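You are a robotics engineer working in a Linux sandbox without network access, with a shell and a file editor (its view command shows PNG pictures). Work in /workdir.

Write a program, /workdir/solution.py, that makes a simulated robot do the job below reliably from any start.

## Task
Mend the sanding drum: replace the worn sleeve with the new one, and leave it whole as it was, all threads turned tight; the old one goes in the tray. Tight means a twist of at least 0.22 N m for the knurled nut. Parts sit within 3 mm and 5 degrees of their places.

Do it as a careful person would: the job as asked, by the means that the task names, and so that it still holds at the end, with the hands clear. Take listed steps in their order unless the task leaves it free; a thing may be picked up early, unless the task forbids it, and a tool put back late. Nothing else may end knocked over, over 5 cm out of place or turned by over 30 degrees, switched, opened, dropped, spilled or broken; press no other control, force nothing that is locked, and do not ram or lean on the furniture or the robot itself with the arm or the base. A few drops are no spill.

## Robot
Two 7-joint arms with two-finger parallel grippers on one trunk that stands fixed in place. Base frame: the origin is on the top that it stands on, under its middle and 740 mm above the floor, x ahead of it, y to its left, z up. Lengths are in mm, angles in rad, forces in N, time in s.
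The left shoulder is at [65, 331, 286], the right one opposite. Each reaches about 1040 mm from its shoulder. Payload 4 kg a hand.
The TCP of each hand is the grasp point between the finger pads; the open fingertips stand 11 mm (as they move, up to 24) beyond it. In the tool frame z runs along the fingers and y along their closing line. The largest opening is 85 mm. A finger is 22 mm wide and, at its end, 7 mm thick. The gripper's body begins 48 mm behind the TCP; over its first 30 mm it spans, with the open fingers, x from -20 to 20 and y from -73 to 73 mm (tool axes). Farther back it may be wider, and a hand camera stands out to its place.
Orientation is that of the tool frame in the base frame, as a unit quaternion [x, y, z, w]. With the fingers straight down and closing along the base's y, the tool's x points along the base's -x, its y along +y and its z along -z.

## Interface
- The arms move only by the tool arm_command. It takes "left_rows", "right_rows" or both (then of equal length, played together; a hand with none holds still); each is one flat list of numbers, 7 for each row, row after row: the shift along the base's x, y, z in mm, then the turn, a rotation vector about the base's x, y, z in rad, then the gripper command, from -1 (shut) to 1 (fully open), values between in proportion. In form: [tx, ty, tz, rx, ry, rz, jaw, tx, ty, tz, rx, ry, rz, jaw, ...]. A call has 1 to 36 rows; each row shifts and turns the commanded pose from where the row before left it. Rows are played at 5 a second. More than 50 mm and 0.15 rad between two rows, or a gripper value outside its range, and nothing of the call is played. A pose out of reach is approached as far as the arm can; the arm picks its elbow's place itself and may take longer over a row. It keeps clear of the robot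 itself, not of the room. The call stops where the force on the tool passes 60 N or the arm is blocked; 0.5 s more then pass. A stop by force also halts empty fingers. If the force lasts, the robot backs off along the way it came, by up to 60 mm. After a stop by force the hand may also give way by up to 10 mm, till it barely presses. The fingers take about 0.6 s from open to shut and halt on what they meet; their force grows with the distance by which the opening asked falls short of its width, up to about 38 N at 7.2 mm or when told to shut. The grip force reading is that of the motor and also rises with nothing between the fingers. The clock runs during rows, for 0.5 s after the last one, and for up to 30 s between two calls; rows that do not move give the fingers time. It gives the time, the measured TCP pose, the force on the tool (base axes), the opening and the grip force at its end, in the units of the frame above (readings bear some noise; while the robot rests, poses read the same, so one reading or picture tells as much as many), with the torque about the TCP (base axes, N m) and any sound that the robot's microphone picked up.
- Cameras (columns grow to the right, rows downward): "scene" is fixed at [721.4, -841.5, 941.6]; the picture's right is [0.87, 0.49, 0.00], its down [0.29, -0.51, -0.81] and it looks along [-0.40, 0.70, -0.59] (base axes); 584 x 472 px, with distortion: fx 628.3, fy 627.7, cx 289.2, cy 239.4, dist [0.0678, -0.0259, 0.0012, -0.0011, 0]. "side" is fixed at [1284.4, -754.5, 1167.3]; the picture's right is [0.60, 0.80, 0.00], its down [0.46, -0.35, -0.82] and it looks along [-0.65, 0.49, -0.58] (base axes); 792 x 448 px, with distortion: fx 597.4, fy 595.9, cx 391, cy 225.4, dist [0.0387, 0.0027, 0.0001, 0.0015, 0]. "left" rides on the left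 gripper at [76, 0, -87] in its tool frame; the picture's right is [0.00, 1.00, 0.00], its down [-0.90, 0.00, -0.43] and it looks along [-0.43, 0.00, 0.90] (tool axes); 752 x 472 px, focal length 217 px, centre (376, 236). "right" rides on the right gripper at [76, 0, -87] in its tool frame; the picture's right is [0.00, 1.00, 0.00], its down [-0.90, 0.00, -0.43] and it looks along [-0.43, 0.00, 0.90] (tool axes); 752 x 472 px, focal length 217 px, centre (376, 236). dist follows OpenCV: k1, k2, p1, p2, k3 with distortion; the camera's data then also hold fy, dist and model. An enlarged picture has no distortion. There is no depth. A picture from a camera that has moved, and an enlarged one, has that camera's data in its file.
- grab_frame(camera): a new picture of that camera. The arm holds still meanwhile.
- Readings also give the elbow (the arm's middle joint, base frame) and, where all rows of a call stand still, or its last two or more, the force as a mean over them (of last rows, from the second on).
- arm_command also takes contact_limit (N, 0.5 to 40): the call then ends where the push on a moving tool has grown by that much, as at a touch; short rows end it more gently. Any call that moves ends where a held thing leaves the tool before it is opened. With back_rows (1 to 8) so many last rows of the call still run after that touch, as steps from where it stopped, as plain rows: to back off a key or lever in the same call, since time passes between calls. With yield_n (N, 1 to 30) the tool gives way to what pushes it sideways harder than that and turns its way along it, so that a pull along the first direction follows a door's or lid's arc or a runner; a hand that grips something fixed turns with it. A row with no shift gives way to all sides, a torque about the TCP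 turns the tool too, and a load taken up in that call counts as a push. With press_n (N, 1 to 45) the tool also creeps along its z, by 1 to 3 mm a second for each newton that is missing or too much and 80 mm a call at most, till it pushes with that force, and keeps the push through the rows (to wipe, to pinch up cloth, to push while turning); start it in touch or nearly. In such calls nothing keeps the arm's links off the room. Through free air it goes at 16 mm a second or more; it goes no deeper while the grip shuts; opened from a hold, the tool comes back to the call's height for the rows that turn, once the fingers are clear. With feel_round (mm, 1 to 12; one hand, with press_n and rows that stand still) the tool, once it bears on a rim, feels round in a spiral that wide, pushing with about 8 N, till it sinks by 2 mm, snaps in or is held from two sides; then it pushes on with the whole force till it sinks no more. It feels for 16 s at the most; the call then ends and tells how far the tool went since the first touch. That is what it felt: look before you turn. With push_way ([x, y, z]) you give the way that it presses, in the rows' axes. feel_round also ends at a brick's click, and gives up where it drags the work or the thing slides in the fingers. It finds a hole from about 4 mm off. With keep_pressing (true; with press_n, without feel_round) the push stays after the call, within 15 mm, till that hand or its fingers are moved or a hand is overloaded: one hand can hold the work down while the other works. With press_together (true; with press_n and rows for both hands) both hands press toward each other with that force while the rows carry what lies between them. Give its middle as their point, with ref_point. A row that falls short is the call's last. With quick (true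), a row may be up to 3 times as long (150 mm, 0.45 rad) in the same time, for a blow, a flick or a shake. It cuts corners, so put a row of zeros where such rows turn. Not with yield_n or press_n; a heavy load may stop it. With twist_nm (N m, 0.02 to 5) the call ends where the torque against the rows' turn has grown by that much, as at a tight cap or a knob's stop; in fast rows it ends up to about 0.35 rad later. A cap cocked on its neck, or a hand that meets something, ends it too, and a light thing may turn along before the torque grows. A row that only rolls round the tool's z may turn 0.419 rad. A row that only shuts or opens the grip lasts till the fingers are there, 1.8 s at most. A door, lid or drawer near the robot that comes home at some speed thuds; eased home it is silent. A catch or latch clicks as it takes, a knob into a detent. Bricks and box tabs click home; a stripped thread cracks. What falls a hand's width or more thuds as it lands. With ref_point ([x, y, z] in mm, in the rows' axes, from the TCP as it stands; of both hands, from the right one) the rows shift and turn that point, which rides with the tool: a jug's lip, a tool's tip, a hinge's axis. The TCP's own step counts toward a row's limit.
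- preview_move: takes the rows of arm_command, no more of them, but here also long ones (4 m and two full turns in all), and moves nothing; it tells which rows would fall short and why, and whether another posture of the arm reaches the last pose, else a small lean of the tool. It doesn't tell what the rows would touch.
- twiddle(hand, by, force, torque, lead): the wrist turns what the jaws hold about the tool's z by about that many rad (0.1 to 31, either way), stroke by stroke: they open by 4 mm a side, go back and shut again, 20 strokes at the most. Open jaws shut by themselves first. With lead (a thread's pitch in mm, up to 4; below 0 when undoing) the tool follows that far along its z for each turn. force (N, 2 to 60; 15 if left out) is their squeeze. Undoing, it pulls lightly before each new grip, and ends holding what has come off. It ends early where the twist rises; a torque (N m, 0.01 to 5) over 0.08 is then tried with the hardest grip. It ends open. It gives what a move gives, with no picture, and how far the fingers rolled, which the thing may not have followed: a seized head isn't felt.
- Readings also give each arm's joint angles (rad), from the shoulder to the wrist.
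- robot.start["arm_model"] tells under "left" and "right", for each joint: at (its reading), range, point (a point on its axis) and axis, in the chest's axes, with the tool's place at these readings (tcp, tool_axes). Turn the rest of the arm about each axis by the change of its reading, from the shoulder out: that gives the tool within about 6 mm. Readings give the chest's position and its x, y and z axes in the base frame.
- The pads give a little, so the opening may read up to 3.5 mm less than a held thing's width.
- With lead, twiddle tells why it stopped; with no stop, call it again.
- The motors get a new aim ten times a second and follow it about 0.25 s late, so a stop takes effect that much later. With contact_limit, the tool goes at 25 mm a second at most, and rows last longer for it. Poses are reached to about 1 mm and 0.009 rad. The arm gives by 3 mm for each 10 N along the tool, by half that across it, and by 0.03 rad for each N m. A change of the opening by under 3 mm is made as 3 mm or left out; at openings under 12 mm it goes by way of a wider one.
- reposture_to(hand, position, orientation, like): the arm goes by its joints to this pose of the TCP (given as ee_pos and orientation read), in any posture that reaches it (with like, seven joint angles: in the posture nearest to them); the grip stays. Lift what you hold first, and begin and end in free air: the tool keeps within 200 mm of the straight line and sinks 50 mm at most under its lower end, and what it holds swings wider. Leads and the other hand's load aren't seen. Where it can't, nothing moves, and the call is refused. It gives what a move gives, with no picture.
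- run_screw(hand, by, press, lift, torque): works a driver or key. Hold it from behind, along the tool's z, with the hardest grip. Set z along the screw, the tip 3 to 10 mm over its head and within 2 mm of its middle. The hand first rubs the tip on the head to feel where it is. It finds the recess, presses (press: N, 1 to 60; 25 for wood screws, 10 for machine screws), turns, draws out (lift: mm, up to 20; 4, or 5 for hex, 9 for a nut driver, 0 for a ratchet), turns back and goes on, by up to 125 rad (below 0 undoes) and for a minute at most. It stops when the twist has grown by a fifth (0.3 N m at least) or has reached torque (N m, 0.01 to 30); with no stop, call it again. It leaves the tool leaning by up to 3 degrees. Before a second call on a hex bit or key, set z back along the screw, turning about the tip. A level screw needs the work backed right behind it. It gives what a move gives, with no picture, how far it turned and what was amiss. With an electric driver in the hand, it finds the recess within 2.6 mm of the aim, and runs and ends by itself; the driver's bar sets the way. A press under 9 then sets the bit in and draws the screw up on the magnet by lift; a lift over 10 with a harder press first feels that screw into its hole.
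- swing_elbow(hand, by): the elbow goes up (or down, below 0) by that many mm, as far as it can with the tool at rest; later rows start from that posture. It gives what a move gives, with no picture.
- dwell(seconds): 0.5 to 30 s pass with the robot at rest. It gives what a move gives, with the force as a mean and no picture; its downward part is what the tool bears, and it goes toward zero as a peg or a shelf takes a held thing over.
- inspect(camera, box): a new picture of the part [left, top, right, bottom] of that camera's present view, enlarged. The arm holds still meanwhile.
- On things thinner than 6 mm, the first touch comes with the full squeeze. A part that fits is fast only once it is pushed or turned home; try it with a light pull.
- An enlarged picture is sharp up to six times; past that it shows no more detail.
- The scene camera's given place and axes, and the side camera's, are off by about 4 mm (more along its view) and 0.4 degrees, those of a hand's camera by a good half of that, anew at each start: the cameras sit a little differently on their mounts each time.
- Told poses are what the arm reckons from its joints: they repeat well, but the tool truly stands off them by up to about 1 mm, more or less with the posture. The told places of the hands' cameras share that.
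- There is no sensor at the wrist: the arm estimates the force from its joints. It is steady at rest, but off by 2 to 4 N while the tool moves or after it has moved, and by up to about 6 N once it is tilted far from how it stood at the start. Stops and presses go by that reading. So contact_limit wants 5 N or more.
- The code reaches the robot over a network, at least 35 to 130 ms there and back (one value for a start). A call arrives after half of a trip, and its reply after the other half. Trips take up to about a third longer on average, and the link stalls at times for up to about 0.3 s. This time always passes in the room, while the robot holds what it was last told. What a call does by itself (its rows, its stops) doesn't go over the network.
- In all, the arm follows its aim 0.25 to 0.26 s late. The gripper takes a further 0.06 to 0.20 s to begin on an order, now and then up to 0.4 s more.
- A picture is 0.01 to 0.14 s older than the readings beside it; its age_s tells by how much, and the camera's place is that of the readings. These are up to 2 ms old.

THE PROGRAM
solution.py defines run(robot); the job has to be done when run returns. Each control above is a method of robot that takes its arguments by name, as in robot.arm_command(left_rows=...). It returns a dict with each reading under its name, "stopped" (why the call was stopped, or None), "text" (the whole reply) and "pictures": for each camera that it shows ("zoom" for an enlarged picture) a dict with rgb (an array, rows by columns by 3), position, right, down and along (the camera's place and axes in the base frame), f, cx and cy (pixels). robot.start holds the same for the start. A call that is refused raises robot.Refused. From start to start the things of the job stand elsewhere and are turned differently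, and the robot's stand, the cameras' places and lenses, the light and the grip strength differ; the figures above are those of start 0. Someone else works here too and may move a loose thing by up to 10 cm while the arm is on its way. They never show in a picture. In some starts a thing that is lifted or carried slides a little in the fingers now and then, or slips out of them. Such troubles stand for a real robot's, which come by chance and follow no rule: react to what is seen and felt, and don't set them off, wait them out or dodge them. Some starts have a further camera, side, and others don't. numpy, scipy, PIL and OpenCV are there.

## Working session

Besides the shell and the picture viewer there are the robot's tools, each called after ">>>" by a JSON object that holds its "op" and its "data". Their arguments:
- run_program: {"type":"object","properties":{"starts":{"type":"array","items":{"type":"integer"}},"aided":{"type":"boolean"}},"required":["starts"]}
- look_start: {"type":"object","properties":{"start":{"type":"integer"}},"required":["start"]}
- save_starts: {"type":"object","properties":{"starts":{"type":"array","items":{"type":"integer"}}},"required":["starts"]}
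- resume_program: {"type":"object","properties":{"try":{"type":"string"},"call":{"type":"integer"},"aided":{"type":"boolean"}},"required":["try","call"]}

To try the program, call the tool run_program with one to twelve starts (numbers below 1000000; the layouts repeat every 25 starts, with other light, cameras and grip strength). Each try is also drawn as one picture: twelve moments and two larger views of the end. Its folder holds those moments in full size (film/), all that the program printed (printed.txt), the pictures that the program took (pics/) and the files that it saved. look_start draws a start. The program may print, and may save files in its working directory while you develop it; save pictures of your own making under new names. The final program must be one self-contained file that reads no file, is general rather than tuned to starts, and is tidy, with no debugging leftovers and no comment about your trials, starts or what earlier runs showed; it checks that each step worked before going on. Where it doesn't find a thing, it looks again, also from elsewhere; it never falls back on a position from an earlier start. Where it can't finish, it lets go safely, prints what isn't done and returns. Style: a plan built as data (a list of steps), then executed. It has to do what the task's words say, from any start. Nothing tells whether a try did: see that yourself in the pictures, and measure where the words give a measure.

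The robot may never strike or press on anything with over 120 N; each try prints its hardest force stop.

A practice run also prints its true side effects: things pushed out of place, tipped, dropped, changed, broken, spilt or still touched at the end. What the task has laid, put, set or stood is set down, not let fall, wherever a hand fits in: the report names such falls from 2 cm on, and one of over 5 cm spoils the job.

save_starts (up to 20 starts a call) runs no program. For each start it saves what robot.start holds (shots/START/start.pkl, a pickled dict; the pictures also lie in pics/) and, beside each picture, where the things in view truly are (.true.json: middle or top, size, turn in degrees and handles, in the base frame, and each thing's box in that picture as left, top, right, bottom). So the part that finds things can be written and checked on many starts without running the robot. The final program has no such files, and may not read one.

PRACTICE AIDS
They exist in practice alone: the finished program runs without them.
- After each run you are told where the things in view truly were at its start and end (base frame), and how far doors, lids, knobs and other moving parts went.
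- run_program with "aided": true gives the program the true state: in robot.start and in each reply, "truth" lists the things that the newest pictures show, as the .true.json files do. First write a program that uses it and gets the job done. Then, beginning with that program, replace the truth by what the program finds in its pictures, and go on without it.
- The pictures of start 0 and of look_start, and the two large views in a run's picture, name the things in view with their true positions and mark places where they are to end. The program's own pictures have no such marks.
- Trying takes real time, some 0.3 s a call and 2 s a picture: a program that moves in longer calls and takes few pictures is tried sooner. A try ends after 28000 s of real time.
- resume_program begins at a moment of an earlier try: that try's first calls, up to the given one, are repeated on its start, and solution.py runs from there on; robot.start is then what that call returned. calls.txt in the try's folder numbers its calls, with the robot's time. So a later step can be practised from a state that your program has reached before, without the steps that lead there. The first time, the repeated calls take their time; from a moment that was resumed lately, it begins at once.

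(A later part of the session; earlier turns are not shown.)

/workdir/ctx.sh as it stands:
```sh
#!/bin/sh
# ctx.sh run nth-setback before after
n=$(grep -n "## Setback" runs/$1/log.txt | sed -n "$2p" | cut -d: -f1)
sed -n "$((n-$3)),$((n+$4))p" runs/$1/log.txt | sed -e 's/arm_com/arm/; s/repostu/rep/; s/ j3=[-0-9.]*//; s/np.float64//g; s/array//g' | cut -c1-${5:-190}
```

```bash
cd /workdir && ls runs/021_start11 | grep -v "^p[0-9]" ; cat runs/021_start11/printed.txt | cut -c1-200 | tail -25; ./ctx.sh 021_start11 1 16 30 200
```

```text
bench.png
calls.txt
film
film.png
log.txt
pics
printed.txt
solution.py
Done: find the drum, the new sleeve and the tray.
Done: measure the drum.
Done: undo the nut.
Setback while trying to set the nut aside: the right arm stopped: stopped (right hand): the held thing left the tool; the commanded pose is now the measured one.
Setback while trying to set the nut aside: the nut was not found.
Done: set the nut aside.
Done: set the ring aside.
Done: put the worn sleeve in the tray.
Done: see that the core has stayed on the shaft.
Done: fit the new sleeve.
Setback while trying to put the ring back: the right arm stopped: stopped in row 4 (right hand): the held thing left the tool; the commanded pose is now the measured one.
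Setback while trying to put the ring back: the ring was not found.
Setback while trying to put the ring back: the ring was not found.
Setback while trying to put the ring back: the ring was not found.
Setback while trying to put the ring back: the ring was not found.
Setback while trying to put the ring back: the ring was not found.
Setback while trying to put the ring back: the ring was not found.
Setback while trying to put the ring back: the ring was not found.
Not done: put the ring back; put the nut back; tighten the nut; check the tray and clear the hand away.
drum [150.48 178.99   0.  ] yaw 0.0 cam [-1.05 -0.95 -2.49] calls 199 clock 325.9 real 371
  62 inspect right [('knurled nut', [150.0, 180.0, 164.0], 0)]
        fit nut: [150.45 178.89 163.38] d=[-0.03 -0.1  -0.16] tilt=[ 0. -0.] share=0.95
  63 t=139.9 arm r p=[151.  180.2 182. ] yaw=58 tilt=0.3 w=36.0 g=36.5 F=[0.6, 3.4, -2.6] Tz=-0.15  
  64 t=141.3 arm r p=[150.5 180.3 188.2] yaw=57 tilt=0.3 w=36.0 g=35.6 F=[1.7, 4.1, -5.3] Tz=-0.05 {'contact_limit': 7} 
  > lift nut
  65 inspect right [('knurled nut', [150.0, 179.0, 170.0], 0)]
        fit nut: [150.13 178.16 169.25] d=[-0.41 -2.21 -1.45] tilt=[2.03 1.77] share=0.94
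        fit nut's bore: [150.05 178.13 169.41] d=[-0.08 -0.03  0.16] tilt=[1.51 1.48] share=0.99
  66 t=142.8 arm r p=[150.2 178.7 233.7] yaw=57 tilt=0.1 w=35.7 g=35.8 F=[0.2, -1.3, -2.3] Tz=-0.07  
  < lift (([-0. , -0. , 17.5]), ([0., 0.]), 'bias', ([-2.15,  0.  ,  1.28,  0.04,  0.  ,  0.  ])) cpu 0.0
## Done: undo the nut.
  > free_place nut
  < free_place [220.  320.    8.5] cpu 0.1
  67 t=143.7 arm r p=[150.4 178.8 244.8] yaw=57 tilt=0.1 w=35.7 g=35.5 F=[0.5, 0.3, -3.5] Tz=-0.07  
  68 t=145.6 rep r p=[184.8 249.8 244.6] yaw=59 tilt=0.1 w=35.7 g=35.9 F=[0.9, -1.2, -4.4] Tz=0.06  
  69 t=146.9 rep r p=[191.6 264.9 247.3] yaw=59 tilt=0.3 w=0.0 g=26.1 F=[1.6, -0.4, -1.4] Tz=-0.17  ['heard: thud', 'stopped (right hand): the held thing left the tool; the commanded pose is now the m
## Setback while trying to set the nut aside: the right arm stopped: stopped (right hand): the held thing left the tool; the commanded pose is now the measured one.
  > recover
  70 t=148.0 arm r p=[191.6 264.9 248.3] yaw=59 tilt=0.1 w=14.1 g=0.0 F=[0.4, -0.6, -1.8] Tz=-0.1  ['heard: thud, thud']
  > whereabouts nut
  71 t=149.0 arm r p=[191.6 265.1 300.3] yaw=59 tilt=0.1 w=14.1 g=0.0 F=[0.7, -1.1, -0.6] Tz=-0.21  
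  72 t=149.8 rep r p=[191.6 265.1 300.4] yaw=59 tilt=0.1 w=14.1 g=0.1 F=[0.7, -1.4, 0.1] Tz=-0.18  
  73 grab_frame right [('knurled nut', [2331.0, -64.0, -722.0], 90)]
  74 t=153.8 rep r p=[191.7 264.8 299.9] yaw=122 tilt=0.3 w=14.1 g=0.1 F=[1.0, 1.0, -0.9] Tz=-0.1  
  75 grab_frame right [('knurled nut', [4486.0, -1845.0, -722.0], 90)]
        spot brass in 2: [-48.44 175.66   8.5 ] [0. 0. 1.] score=0.45
        spot brass in 2: [-53.39 173.4   18.  ] [0.9  0.44 0.  ] score=0.42
        spot brass in 2: None None score=0.00
        spot brass in 2: None None score=0.00
        spot brass in 2: None None score=0.00
  76 t=158.0 rep r p=[191.8 265.2 300.1] yaw=59 tilt=0.1 w=14.1 g=0.1 F=[-0.4, 0.2, -1.5] Tz=-0.01  
  77 t=161.9 rep r p=[191.3 265.2 299.8] yaw=-4 tilt=0.1 w=14.1 g=0.0 F=[-0.3, 0.0, -0.7] Tz=-0.08  
  78 grab_frame right [('knurled nut', [6357.0, -3460.0, -731.0], 0)]
        spot brass in 3: [-48.44 175.66   8.5 ] [0. 0. 1.] score=0.45
        spot brass in 3: [-53.39 173.4   18.  ] [0.9  0.44 0.  ] score=0.42
        spot brass in 3: None None score=0.00
        spot brass in 3: None None score=0.00
        spot brass in 3: None None score=0.00
  79 t=163.1 arm r p=[191.6 264.8 359.6] yaw=-4 tilt=0.2 w=14.1 g=0.1 F=[0.3, 0.1, -0.1] Tz=-0.24  
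  80 t=164.4 rep r p=[230.  229.8 359.6] yaw=-0 tilt=0.1 w=14.1 g=0.1 F=[0.1, 2.8, -0.9] Tz=-0.16  
  81 grab_frame right 
  82 grab_frame scene 
  83 grab_frame side 
        spot brass in 6: [-48.44 175.66   8.5 ] [0. 0. 1.] score=0.45
        spot brass in 6: [-53.39 173.4   18.  ] [0.9  0.44 0.  ] score=0.42
        spot brass in 6: None None score=0.00
        spot brass in 6: None None score=0.00
```

```bash
cd /workdir && ./ctx.sh 021_start11 3 14 50 170
```

```text
  < plan_grip (0.016530858800791748, (0.0), (-59.05285155898793)) cpu 0.0
 182 t=302.8 rep r p=[185.4 250.  204.4] yaw=-59 tilt=0.1 w=74.4 g=0.0 F=[-0.1, 0.1, -1.6] Tz=-0.22  
 183 t=304.8 rep r p=[220.8 320.5 204.5] yaw=-59 tilt=0.3 w=74.4 g=0.0 F=[-0.8, 0.5, -2.6] Tz=-0.03  
 184 grab_frame right 
 185 t=306.5 arm r p=[221.3 320.8  68.5] yaw=-59 tilt=0.1 w=74.4 g=0.1 F=[-0.3, -0.6, -2.3] Tz=-0.16  
 186 inspect right 
        fit ring: [220.87 321.38   6.49] d=[-0.17  0.91  0.41] tilt=[ 0. -0.] share=1.00
 187 t=307.3 arm r p=[220.3 321.2  68.2] yaw=-59 tilt=0.1 w=74.4 g=0.1 F=[-0.4, -0.5, -2.6] Tz=-0.23  
 188 t=309.7 arm r p=[220.5 321.1  22.6] yaw=-59 tilt=0.1 w=74.4 g=0.0 F=[0.8, 0.1, -1.6] Tz=0.13 {'contact_limit': 9} 
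 189 t=311.4 arm r p=[220.5 321.1  22.7] yaw=-59 tilt=0.1 w=56.1 g=35.9 F=[0.5, 0.2, -1.3] Tz=0.13  
  > lift ring
 190 inspect right 
        fit ring: [220.54 320.11   6.33] d=[ 0.06 -1.05 -0.16] tilt=[-0.19  0.15] share=1.00
 191 t=313.0 arm r p=[221.1 321.7  67.3] yaw=-59 tilt=0.3 w=0.0 g=29.4 F=[0.8, -0.7, -1.6] Tz=-0.23  ['stopped in row 4 (right hand): the held thing left the tool; the co
## Setback while trying to put the ring back: the right arm stopped: stopped in row 4 (right hand): the held thing left the tool; the commanded pose is now the measured o
  > recover
 192 t=314.0 arm r p=[221.3 321.6  67.2] yaw=-59 tilt=0.3 w=14.1 g=0.0 F=[0.9, -0.7, -1.9] Tz=-0.25  
 193 t=316.5 arm r p=[220.6 321.6 205.1] yaw=-59 tilt=0.3 w=14.1 g=0.0 F=[0.2, -0.4, -2.5] Tz=-0.07  
  > whereabouts ring
## Setback while trying to put the ring back: the ring was not found.
  > recover
 194 t=318.1 arm r p=[220.6 321.6 205.4] yaw=-59 tilt=0.3 w=27.9 g=0.1 F=[0.5, -0.4, -2.3] Tz=-0.07  
  > whereabouts ring
## Setback while trying to put the ring back: the ring was not found.
  > recover
 195 t=319.8 arm r p=[220.6 321.6 205.4] yaw=-59 tilt=0.3 w=42.0 g=0.1 F=[0.2, -0.3, -2.2] Tz=-0.07  
  > whereabouts ring
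## Setback while trying to put the ring back: the ring was not found.
  > recover
 196 t=321.4 arm r p=[220.6 321.6 205.4] yaw=-59 tilt=0.3 w=56.1 g=0.2 F=[0.4, -0.3, -2.5] Tz=-0.07  
  > whereabouts ring
## Setback while trying to put the ring back: the ring was not found.
  > recover
 197 t=322.8 arm r p=[220.6 321.6 205.4] yaw=-59 tilt=0.3 w=69.9 g=0.1 F=[0.4, -0.5, -2.3] Tz=-0.08  
  > whereabouts ring
## Setback while trying to put the ring back: the ring was not found.
  > recover
 198 t=324.6 arm r p=[220.6 321.6 205.4] yaw=-59 tilt=0.3 w=84.0 g=0.0 F=[0.2, -0.2, -2.4] Tz=-0.06  
  > whereabouts ring
## Setback while trying to put the ring back: the ring was not found.
  > recover
 199 t=325.9 arm r p=[220.6 321.6 205.4] yaw=-59 tilt=0.3 w=84.0 g=0.0 F=[0.2, -0.6, -2.5] Tz=-0.09  
  > whereabouts ring
## Setback while trying to put the ring back: the ring was not found.
  > recover
## Not done: put the ring back; put the nut back; tighten the nut; check the tray and clear the hand away.
## drum [150.48 178.99   0.  ] yaw 0.0 cam [-1.05 -0.95 -2.49] calls 199 clock 325.9 real 371
```

```bash
cd /workdir && cat mont.py; python mont.py /tmp/m.png 3 560 shots/11/pics/000_scene.png runs/021_start11/bench.png shots/10/pics/000_scene.png runs/021_start10/bench.png shots/13/pics/000_scene.png runs/021_start13/bench.png; ls shots/11 shots/11/pics
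```

```text
import sys,cv2,numpy as np
out=sys.argv[1]; cols=int(sys.argv[2]); W=int(sys.argv[3]); fs=sys.argv[4:]
H=int(W*0.66); ims=[]
for f in fs:
    im=cv2.imread(f); k=min(W/im.shape[1],H/im.shape[0]); im=cv2.resize(im,None,fx=k,fy=k,interpolation=cv2.INTER_AREA if k<1 else cv2.INTER_CUBIC)[:H,:W]
    c=np.zeros((H,W,3),np.uint8); c[:im.shape[0],:im.shape[1]]=im
    cv2.putText(c,'/'.join(f.split('/')[-2:])[-34:-4],(4,16),0,0.5,(0,255,255),1); ims.append(c)
while len(ims)%cols: ims.append(ims[0]*0)
cv2.imwrite(out,np.vstack([np.hstack(ims[i:i+cols]) for i in range(0,len(ims),cols)]))
shots/11:
pics
start.pkl

shots/11/pics:
000_left.json
000_left.png
000_left.true.json
000_right.json
000_right.png
000_right.true.json
000_scene.json
000_scene.png
000_scene.true.json
000_side.json
000_side.png
000_side.true.json
```

View /tmp/m.png

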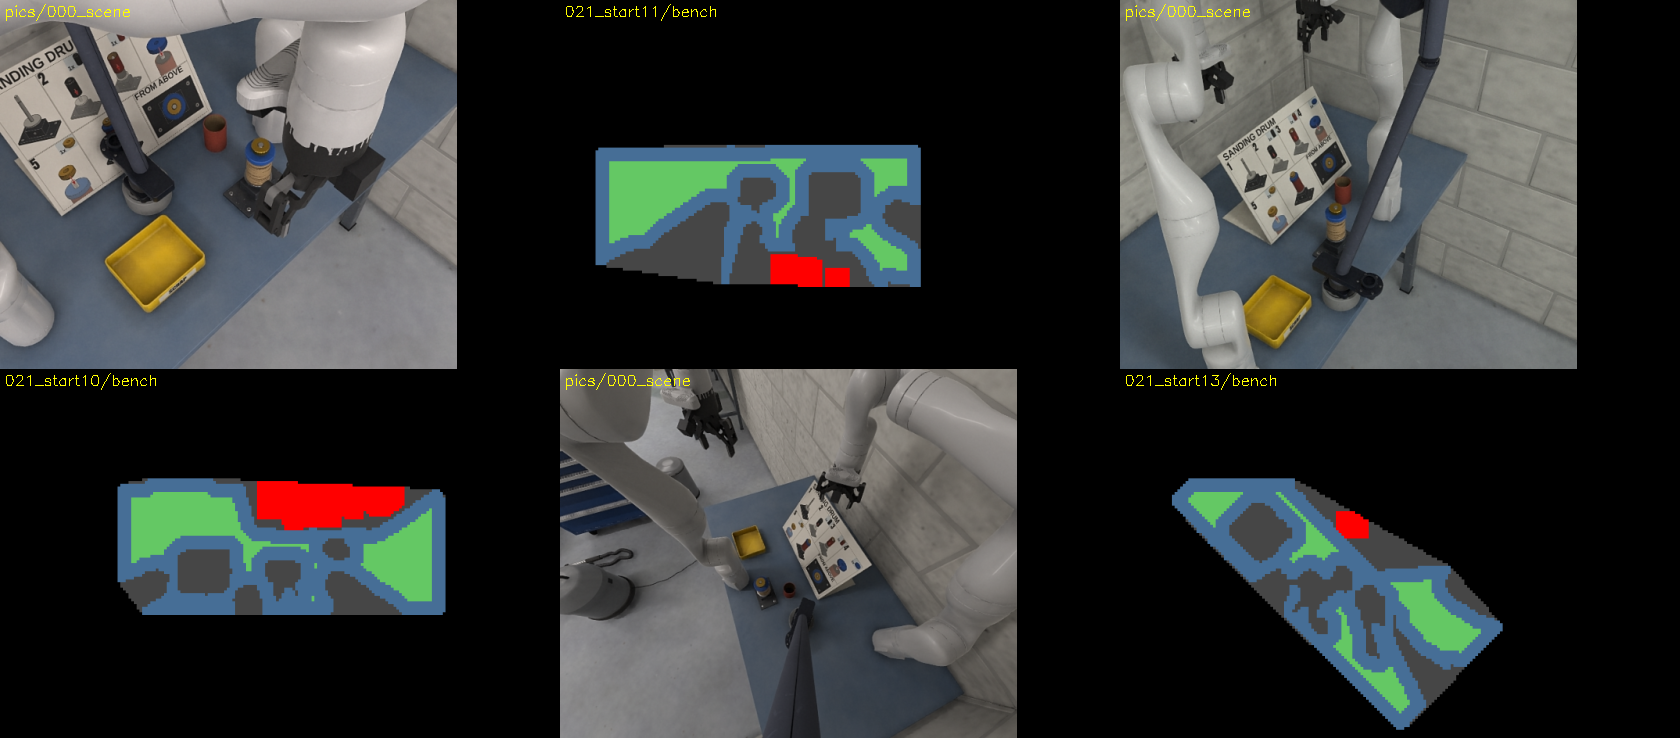

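```bash
cd /workdir && for d in runs/021_start{1,10,11,14,20,23}; do echo == $d; awk '/> whereabouts/{f=1} /< whereabouts/{if(n>0)print; f=0;n=0} f&&/spot/&&!/None None/{print;n++}' $d/log.txt | awk '{k=$0; if(k!=p)print; p=k}' | cut -c1-130 | awk -F'score=' '$2>0.38 || /whereabouts/' | tail -22; done
```

```text
== runs/021_start1
        spot brass in 2: [-28.63  95.05   8.5 ] [0. 0. 1.] score=0.86
        spot brass in 2: [-184.33   35.87   18.  ] [0.93 0.36 0.  ] score=0.54
  < whereabouts (array([-28.63,  95.05,   8.5 ]), array([0., 0., 1.])) cpu 0.2
== runs/021_start10
        spot brass in 2: [ 100.7  -125.64  153.5 ] [0. 0. 1.] score=0.87
        spot brass in 2: [ 102.4  -124.77  162.5 ] [0. 0. 1.] score=0.93
        spot brass in 2: [ 104.51 -123.26  171.5 ] [0. 0. 1.] score=0.87
  < whereabouts (array([ 100.84, -126.2 ,  164.6 ]), array([0.16, 0.28, 0.95])) cpu 0.3
        spot brass in 2: [ 301.69 -408.07    8.5 ] [0. 0. 1.] score=0.56
        spot brass in 2: [ 300.44 -415.45   18.  ] [0.18 0.98 0.  ] score=0.54
        spot brass in 2: [ 100.69 -125.91  153.5 ] [0. 0. 1.] score=0.84
        spot brass in 2: [ 102.27 -124.44  162.5 ] [0. 0. 1.] score=0.94
        spot brass in 2: [ 104.17 -122.81  171.5 ] [0. 0. 1.] score=0.85
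  < whereabouts (array([ 100.62, -126.48,  164.49]), array([0.15, 0.28, 0.95])) cpu 0.3
        spot brass in 2: [ 302.46 -409.03    8.5 ] [0. 0. 1.] score=0.57
        spot brass in 2: [ 300.57 -415.4    18.  ] [0.17 0.99 0.  ] score=0.55
        spot brass in 2: [ 100.94 -126.14  153.5 ] [0. 0. 1.] score=0.84
        spot brass in 2: [ 102.43 -124.54  162.5 ] [0. 0. 1.] score=0.93
        spot brass in 2: [ 104.39 -122.97  171.5 ] [0. 0. 1.] score=0.84
  < whereabouts (array([ 100.81, -126.41,  164.55]), array([0.15, 0.28, 0.95])) cpu 0.3
        spot brass in 2: [ 302.01 -408.43    8.5 ] [0. 0. 1.] score=0.57
        spot brass in 2: [ 300.83 -416.08   18.  ] [0.16 0.99 0.  ] score=0.54
        spot brass in 2: [ 101.07 -125.99  153.5 ] [0. 0. 1.] score=0.85
        spot brass in 2: [ 102.56 -124.61  162.5 ] [0. 0. 1.] score=0.94
        spot brass in 2: [ 104.49 -123.15  171.5 ] [0. 0. 1.] score=0.86
  < whereabouts (array([ 100.96, -126.38,  164.51]), array([0.15, 0.28, 0.95])) cpu 0.3
== runs/021_start11
        spot brass in 2: [-48.44 175.66   8.5 ] [0. 0. 1.] score=0.45
        spot brass in 2: [-53.39 173.4   18.  ] [0.9  0.44 0.  ] score=0.42
        spot brass in 3: [-48.44 175.66   8.5 ] [0. 0. 1.] score=0.45
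        spot brass in 3: [-53.39 173.4   18.  ] [0.9  0.44 0.  ] score=0.42
        spot brass in 6: [-48.44 175.66   8.5 ] [0. 0. 1.] score=0.45
        spot brass in 6: [-53.39 173.4   18.  ] [0.9  0.44 0.  ] score=0.42
        spot brass in 7: [-48.44 175.66   8.5 ] [0. 0. 1.] score=0.45
        spot brass in 7: [-53.39 173.4   18.  ] [0.9  0.44 0.  ] score=0.42
        spot brass in 8: [-48.44 175.66   8.5 ] [0. 0. 1.] score=0.45
        spot brass in 8: [-53.39 173.4   18.  ] [0.9  0.44 0.  ] score=0.42
        spot brass in 9: [-48.44 175.66   8.5 ] [0. 0. 1.] score=0.45
        spot brass in 9: [-53.39 173.4   18.  ] [0.9  0.44 0.  ] score=0.42
        spot brass in 10: [-48.44 175.66   8.5 ] [0. 0. 1.] score=0.45
        spot brass in 10: [-35.8  234.19  18.  ] [-0.79  0.61  0.  ] score=0.42
        spot brass in 11: [-48.44 175.66   8.5 ] [0. 0. 1.] score=0.45
        spot brass in 11: [-35.8  234.19  18.  ] [-0.79  0.61  0.  ] score=0.42
        spot brass in 3: [-69.77 262.34   8.5 ] [0. 0. 1.] score=0.39
        spot brass in 6: [-28.31 235.1    8.5 ] [0. 0. 1.] score=0.46
        spot brass in 6: [-143.96  -88.59   18.  ] [-0.99  0.13  0.  ] score=0.74
  < whereabouts (array([-143.96,  -88.59,   18.  ]), array([-0.99,  0.13,  0.  ])) cpu 0.8
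== runs/021_start14
        spot red in 2: [ 142.18 -265.67   37.  ] [0. 0. 1.] score=0.89
        spot red in 2: [ 134.82 -276.74   26.  ] [0.61 0.79 0.  ] score=0.68
  < whereabouts (array([ 142.18, -265.67,   37.  ]), array([0., 0., 1.])) cpu 0.2
== runs/021_start20
        spot brass in 2: [179.53 -93.61   8.5 ] [0. 0. 1.] score=0.83
        spot brass in 2: [ 452.91 -100.2    18.  ] [-0.91  0.42  0.  ] score=0.50
  < whereabouts (array([179.53, -93.61,   8.5 ]), array([0., 0., 1.])) cpu 0.2
== runs/021_start23
        spot red in 2: [202.82  72.23  37.  ] [0. 0. 1.] score=0.93
        spot red in 2: [198.59  83.35  26.  ] [-0.3   0.95  0.  ] score=0.57
  < whereabouts (array([202.82,  72.23,  37.  ]), array([0., 0., 1.])) cpu 0.2
```

```bash
cd /workdir && for p in nut ring worn new; do echo == $p; for d in runs/021*; do awk -v p=$p '/> lift/{f=($3==p)} f&&/< lift/{print}' $d/log.txt; done | sed -e 's/array//g; s/np.float64//g; s/  < lift//; s/cpu.*//' | tr -s ' '; done
```

```text
== nut
 (([-0. , -0. , 17.5]), ([0., 0.]), 'bias', ([ 0.6 , -0. , 0.94, 0.02, 0. , 0. ])) 
 (([-0.34, -0. , 17.86]), ([ 0.26, -0. ]), 'bias', ([-0.85, -0. , 0.72, 0.02, 0. , 0. ])) 
 (([-0. , -0. , 17.5]), ([0., 0.]), 'bias', ([-2.15, 0. , 1.28, 0.04, 0. , 0. ])) 
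 (([-0. , 0. , 17.5]), ([-0., -0.]), 'bias', ([-0.16, -0. , 1.64, 0.01, 0. , 0. ])) 
 (([ 0.07, -0. , 17.6 ]), ([0.14, 0. ]), 'bias', ([-1.37, 0. , 0.83, 0.01, -0. , 0. ])) 
 (([-0. , -0. , 17.5]), ([0., 0.]), 'bias', ([-0.61, -0. , 1.04, 0. , -0. , 0. ])) 
 (([ 0.04, 0. , 17.64]), ([0.1, 0. ]), 'bias', ([-1.49, -0. , 0.38, 0.01, 0. , 0. ])) 
 (([ 0. , 0. , 17.5]), ([0., 0.]), 'bias', ([-1.22, -0. , 0.59, 0.04, 0. , 0. ])) 
 (([ 0. , 0. , 17.16]), ([-0.15, -0. ]), 'bias', ([-0.86, -0. , 0.81, 0.01, -0. , 0. ])) 
 (([-0. , 0. , 17.5]), ([0., 0.]), 'bias', ([-0.73, -0. , 1.31, 0.01, -0. , 0. ])) 
 (([-0.26, -0. , 17.01]), ([ 0.23, -0. ]), 'bias', ([-0.76, -0. , 0.61, -0. , 0. , 0. ])) 
 (([ 0. , -0. , 17.5]), ([0., 0.]), 'bias', ([-2.14, -0. , 1.38, 0.03, 0. , 0. ])) 
 (([-0.01, 0. , 17.19]), ([-0.05, 0. ]), 'bias', ([-0.64, 0. , 0.61, 0.01, -0. , 0. ])) 
 (([-0. , -0. , 17.5]), ([0., 0.]), 'bias', ([0.33, 0. , 1.92, 0.01, 0. , 0. ])) 
 (([-0. , 0. , 17.5]), ([ 0., -0.]), 'bias', ([0.19, 0. , 0.84, 0.02, 0. , 0. ])) 
 (([ 0.12, 0. , 17.33]), ([ 0.09, -0. ]), 'bias', ([-1.14, -0. , 0.74, 0.02, 0. , 0. ])) 
 (([ 0. , 0. , 17.5]), ([0., 0.]), 'bias', ([-0.77, -0. , 1.13, 0.03, 0. , 0. ])) 
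 (([ 0.03, -0. , 17.71]), ([-0.06, 0. ]), 'bias', ([-0.21, -0. , 1.26, 0.01, 0. , 0. ])) 
 (([ 0. , -0. , 17.5]), ([ 0., -0.]), 'bias', ([-1.27, -0. , 1.27, 0.03, 0. , 0. ])) 
 (([ 0.44, 0. , 17.66]), ([ 0.16, -0. ]), 'bias', ([-0.63, -0. , 0.69, 0.02, 0. , 0. ])) 
== ring
 (([ 0. , -0. , 16.81]), ([ 0.04, -0. ]), 'bias', ([-0.8 , -0. , 0.82, 0.01, -0. , 0. ])) 
 (([ 0.14, 0. , 16.9 ]), ([-0.06, -0. ]), 'bias', ([-0.06, -0. , -0.65, -0.01, 0. , 0. ])) 
 (([-0.04, 0. , 16.31]), ([ 0.11, -0. ]), 'bias', ([ 0.13, 0. , 0.23, -0. , 0. , 0. ])) 
 (([-0.1 , -0. , 17.28]), ([ 0.11, -0. ]), 'bias', ([-0.11, -0. , 0.01, -0.02, 0. , 0. ])) 
 (([-0.15, 0. , 17.74]), ([0.06, 0. ]), 'bias', ([-0.02, 0. , -0.39, -0.01, 0. , 0. ])) 
 (([ 0.37, -0. , 17.21]), ([0.1, 0. ]), 'bias', ([-0.42, -0. , 0.01, -0.01, -0. , 0. ])) 
 (([-0.16, 0. , 16.99]), ([ 0.1, -0. ]), 'bias', ([ 0.03, -0. , -0.43, -0.02, -0. , 0. ])) 
 (([ 0.24, -0. , 16.79]), ([-0., -0.]), 'bias', ([-0.49, -0. , 0.91, 0.01, 0. , 0. ])) 
 (([ 0.23, -0. , 16.86]), ([0.09, 0. ]), 'bias', ([-0.33, -0. , 0.24, 0. , -0. , 0. ])) 
 (([ 0.14, -0. , 17.1 ]), ([ 0.21, -0. ]), 'bias', ([-0.42, -0. , 0.14, -0.01, -0. , 0. ])) 
 (([ 0.13, 0. , 16.69]), ([0.23, 0. ]), 'bias', ([ 0.17, 0. , -0.73, -0.02, 0. , 0. ])) 
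 (([-0.18, 0. , 16.82]), ([-0.03, 0. ]), 'bias', ([-0.19, 0. , 0.02, -0. , -0. , 0. ])) 
 (([-0.1 , 0. , 17.26]), ([ 0.11, -0. ]), 'bias', ([-0.19, 0. , -0.44, -0.01, -0. , 0. ])) 
 (([-0.31, 0. , 17.04]), ([-0.04, -0. ]), 'bias', ([-0.6 , 0. , 0.19, -0.01, -0. , 0. ])) 
 (([-0.18, 0. , 16.7 ]), ([-0.14, 0. ]), 'bias', ([-0.2 , 0. , -0.02, -0.01, 0. , 0. ])) 
 (([-0.19, -0. , 17.38]), ([0.16, 0. ]), 'bias', ([-0.21, -0. , -0.03, -0.01, 0. , 0. ])) 
 (([ 0.11, 0. , 17.26]), ([-0.11, 0. ]), 'bias', ([-0.06, 0. , -0.13, -0.02, 0. , 0. ])) 
 (([ 0. , -0. , 17.3]), ([ 0.16, -0. ]), 'bias', ([-0.25, -0. , -0.08, -0.01, -0. , 0. ])) 
 (([-0.31, 0. , 17.71]), ([-0.04, -0. ]), 'bias', ([ 0.24, -0. , -0. , -0.01, -0. , 0. ])) 
 (([ 0.05, 0. , 17.08]), ([-0., -0.]), 'bias', ([-0.14, -0. , -0.44, -0.01, -0. , 0. ])) 
== worn
 (([ 0.02, -0. , 28.33]), ([-0.04, 0. ]), 'bias', ([-1.08, -0. , 0.7 , -0.01, 0. , 0. ])) 
 (([ 0.45, 0. , 28.84]), ([-0.09, -0. ]), 'bias', ([ 0.13, 0. , 0.49, -0.01, -0. , 0. ])) 
 (([10.48, -0. , 27.24]), ([-19.71, -0. ]), 'bias', ([0.])) 
 (([-5.35, -0. , 28.05]), ([11.29, 0. ]), 'bias', ([-0.96, -0. , 0.64, -0.01, 0. , -0. ])) 
 (([-0.39, 0. , 28.53]), ([-0.06, 0. ]), 'bias', ([-1.03, -0. , 0.57, -0.02, -0. , 0. ])) 
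 (([-5.7 , -0. , 28.04]), ([11.49, -0. ]), 'bias', ([-1.32, -0. , 0.74, -0.01, -0. , -0. ])) 
 (([ 5.82, 0. , 27.49]), ([-11.34, 0. ]), 'bias', ([ 1.84, 0. , -2.01, -0.02, -0. , 0. ])) 
 (([-5.44, 0. , 28.05]), ([11.38, -0. ]), 'bias', ([-1.01, 0. , 0.97, -0.01, 0. , -0. ])) 
 (([ 5.26, -0. , 27.82]), ([-11.39, -0. ]), 'bias', ([-1.3 , -0. , 0.45, -0.01, 0. , 0. ])) 
 (([13.93, 0. , 25.07]), ([-27.4, 0. ]), 'bias', ([-1.18, 0. , 1.09, 0.01, 0. , -0. ])) 
 (([ 9.72, 0. , 26.79]), ([-19.63, 0. ]), 'bias', ([-0.61, -0. , 0.05, -0. , 0. , 0. ])) 
== new
 (([ 9.9 , 0. , 27.34]), ([-19.55, -0. ]), 'bias', ([-0.97, 0. , 0.32, -0. , 0. , 0. ])) 
 (([ 0.29, -0. , 28.69]), ([-0.06, -0. ]), 'bias', ([-0.69, 0. , 0.65, -0.01, 0. , 0. ])) 
 (([-0.21, -0. , 29.44]), ([-0., 0.]), 'bias', ([-1.49, -0. , 1.12, -0.02, 0. , 0. ])) 
 (([13.91, -0. , 25.65]), ([-27.39, -0. ]), 'bias', ([ 0.3 , 0. , 0.08, 0.03, 0. , -0.02])) 
 (([-10.29, 0. , 27.3 ]), ([19.7, -0. ]), 'bias', ([-0.21, -0. , 0.58, -0. , 0. , -0. ])) 
 (([ 5.85, -0. , 27.79]), ([-11.4, 0. ]), 'bias', ([-2.49, -0. , 0.91, -0. , 0. , 0. ])) 
 (([ 0.3 , -0. , 29.04]), ([-0.23, -0. ]), 'bias', ([-0.8 , 0. , 0.59, -0.02, -0. , 0. ])) 
 (([-0.18, 0. , 28.95]), ([-0.08, -0. ]), 'bias', ([-1.09, 0. , 0.6 , -0.02, 0. , 0. ])) 
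 (([-0.22, 0. , 29.42]), ([0., 0.]), 'bias', ([-0.96, 0. , 0.84, -0.01, 0. , 0. ])) 
 (([ 0.4 , 0. , 29.25]), ([-0.11, 0. ]), 'bias', ([-0.84, -0. , 0.61, -0.02, 0. , 0. ])) 
```

```bash
cd /workdir && for p in "nut:" "ring:" "worn sleeve:" "new sleeve:"; do echo == $p; cat runs/021*/log.txt | grep "fit $p" | sed 's/.*share=//' | sort -n | awk '{a[NR]=$1} END{for(i=0;i<=20;i++) printf "%s ", a[int(1+(NR-1)*i/20)]; print NR}'; done; grep -c feel_round runs/021*/log.txt; grep -h -B1 -A1 feel_round runs/021*/log.txt | cut -c1-230 | head -40
```

```text
== nut:
0.03 0.78 0.88 0.89 0.91 0.92 0.92 0.93 0.93 0.94 0.94 0.95 0.95 0.96 0.97 0.98 1.00 1.00 1.00 1.00 1.00 189
== ring:
0.74 0.82 0.83 0.83 0.84 0.84 0.86 0.90 0.94 0.96 0.97 0.97 0.98 0.99 0.99 1.00 1.00 1.00 1.00 1.00 1.00 118
== worn sleeve:
0.46 0.65 0.73 0.76 0.78 0.79 0.79 0.82 0.82 0.85 0.88 0.89 0.93 0.94 1.00 1.00 1.00 1.00 1.00 1.00 1.00 44
== new sleeve:
0.00 0.00 0.85 0.85 0.86 0.88 0.88 0.88 0.90 0.92 0.93 0.96 0.97 0.99 1.00 1.00 1.00 1.00 1.00 1.00 1.00 43
runs/021_start1/log.txt:0
runs/021_start10/log.txt:0
runs/021_start11/log.txt:0
runs/021_start13/log.txt:1
runs/021_start14/log.txt:0
runs/021_start16/log.txt:0
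runs/021_start20/log.txt:0
runs/021_start23/log.txt:0
runs/021_start3/log.txt:0
runs/021_start5/log.txt:0
runs/021_start7/log.txt:0
runs/021_start8/log.txt:0
 184 t=354.6 arm_com r p=[ 50.6 190.7 188.1] yaw=-45 tilt=0.3 w=35.3 g=35.4 F=[-1.2, 0.8, -2.2] Tz=-0.29 j3=0.0 {'contact_limit': 7.0} ["stopped in row 12 (right hand): the force on the tool changed by as much as was asked; the co
 185 t=372.4 arm_com r p=[ 50.5 189.6 180.7] yaw=-44 tilt=1.5 w=34.7 g=35.1 F=[10.5, 6.2, 6.6] Tz=-0.03 j3=0.0 {'press_n': 10, 'feel_round': 3, 'push_way': [0, 0, -1]} ['the right tool went since the first touch: [0.2, -0.5, -0.5]
 186 t=373.2 arm_com r p=[ 50.5 189.6 180.7] yaw=-45 tilt=1.5 w=34.7 g=35.1 F=[9.5, 4.1, 11.5] Tz=-0.15 j3=0.0 {'contact_limit': 7.0} 
```

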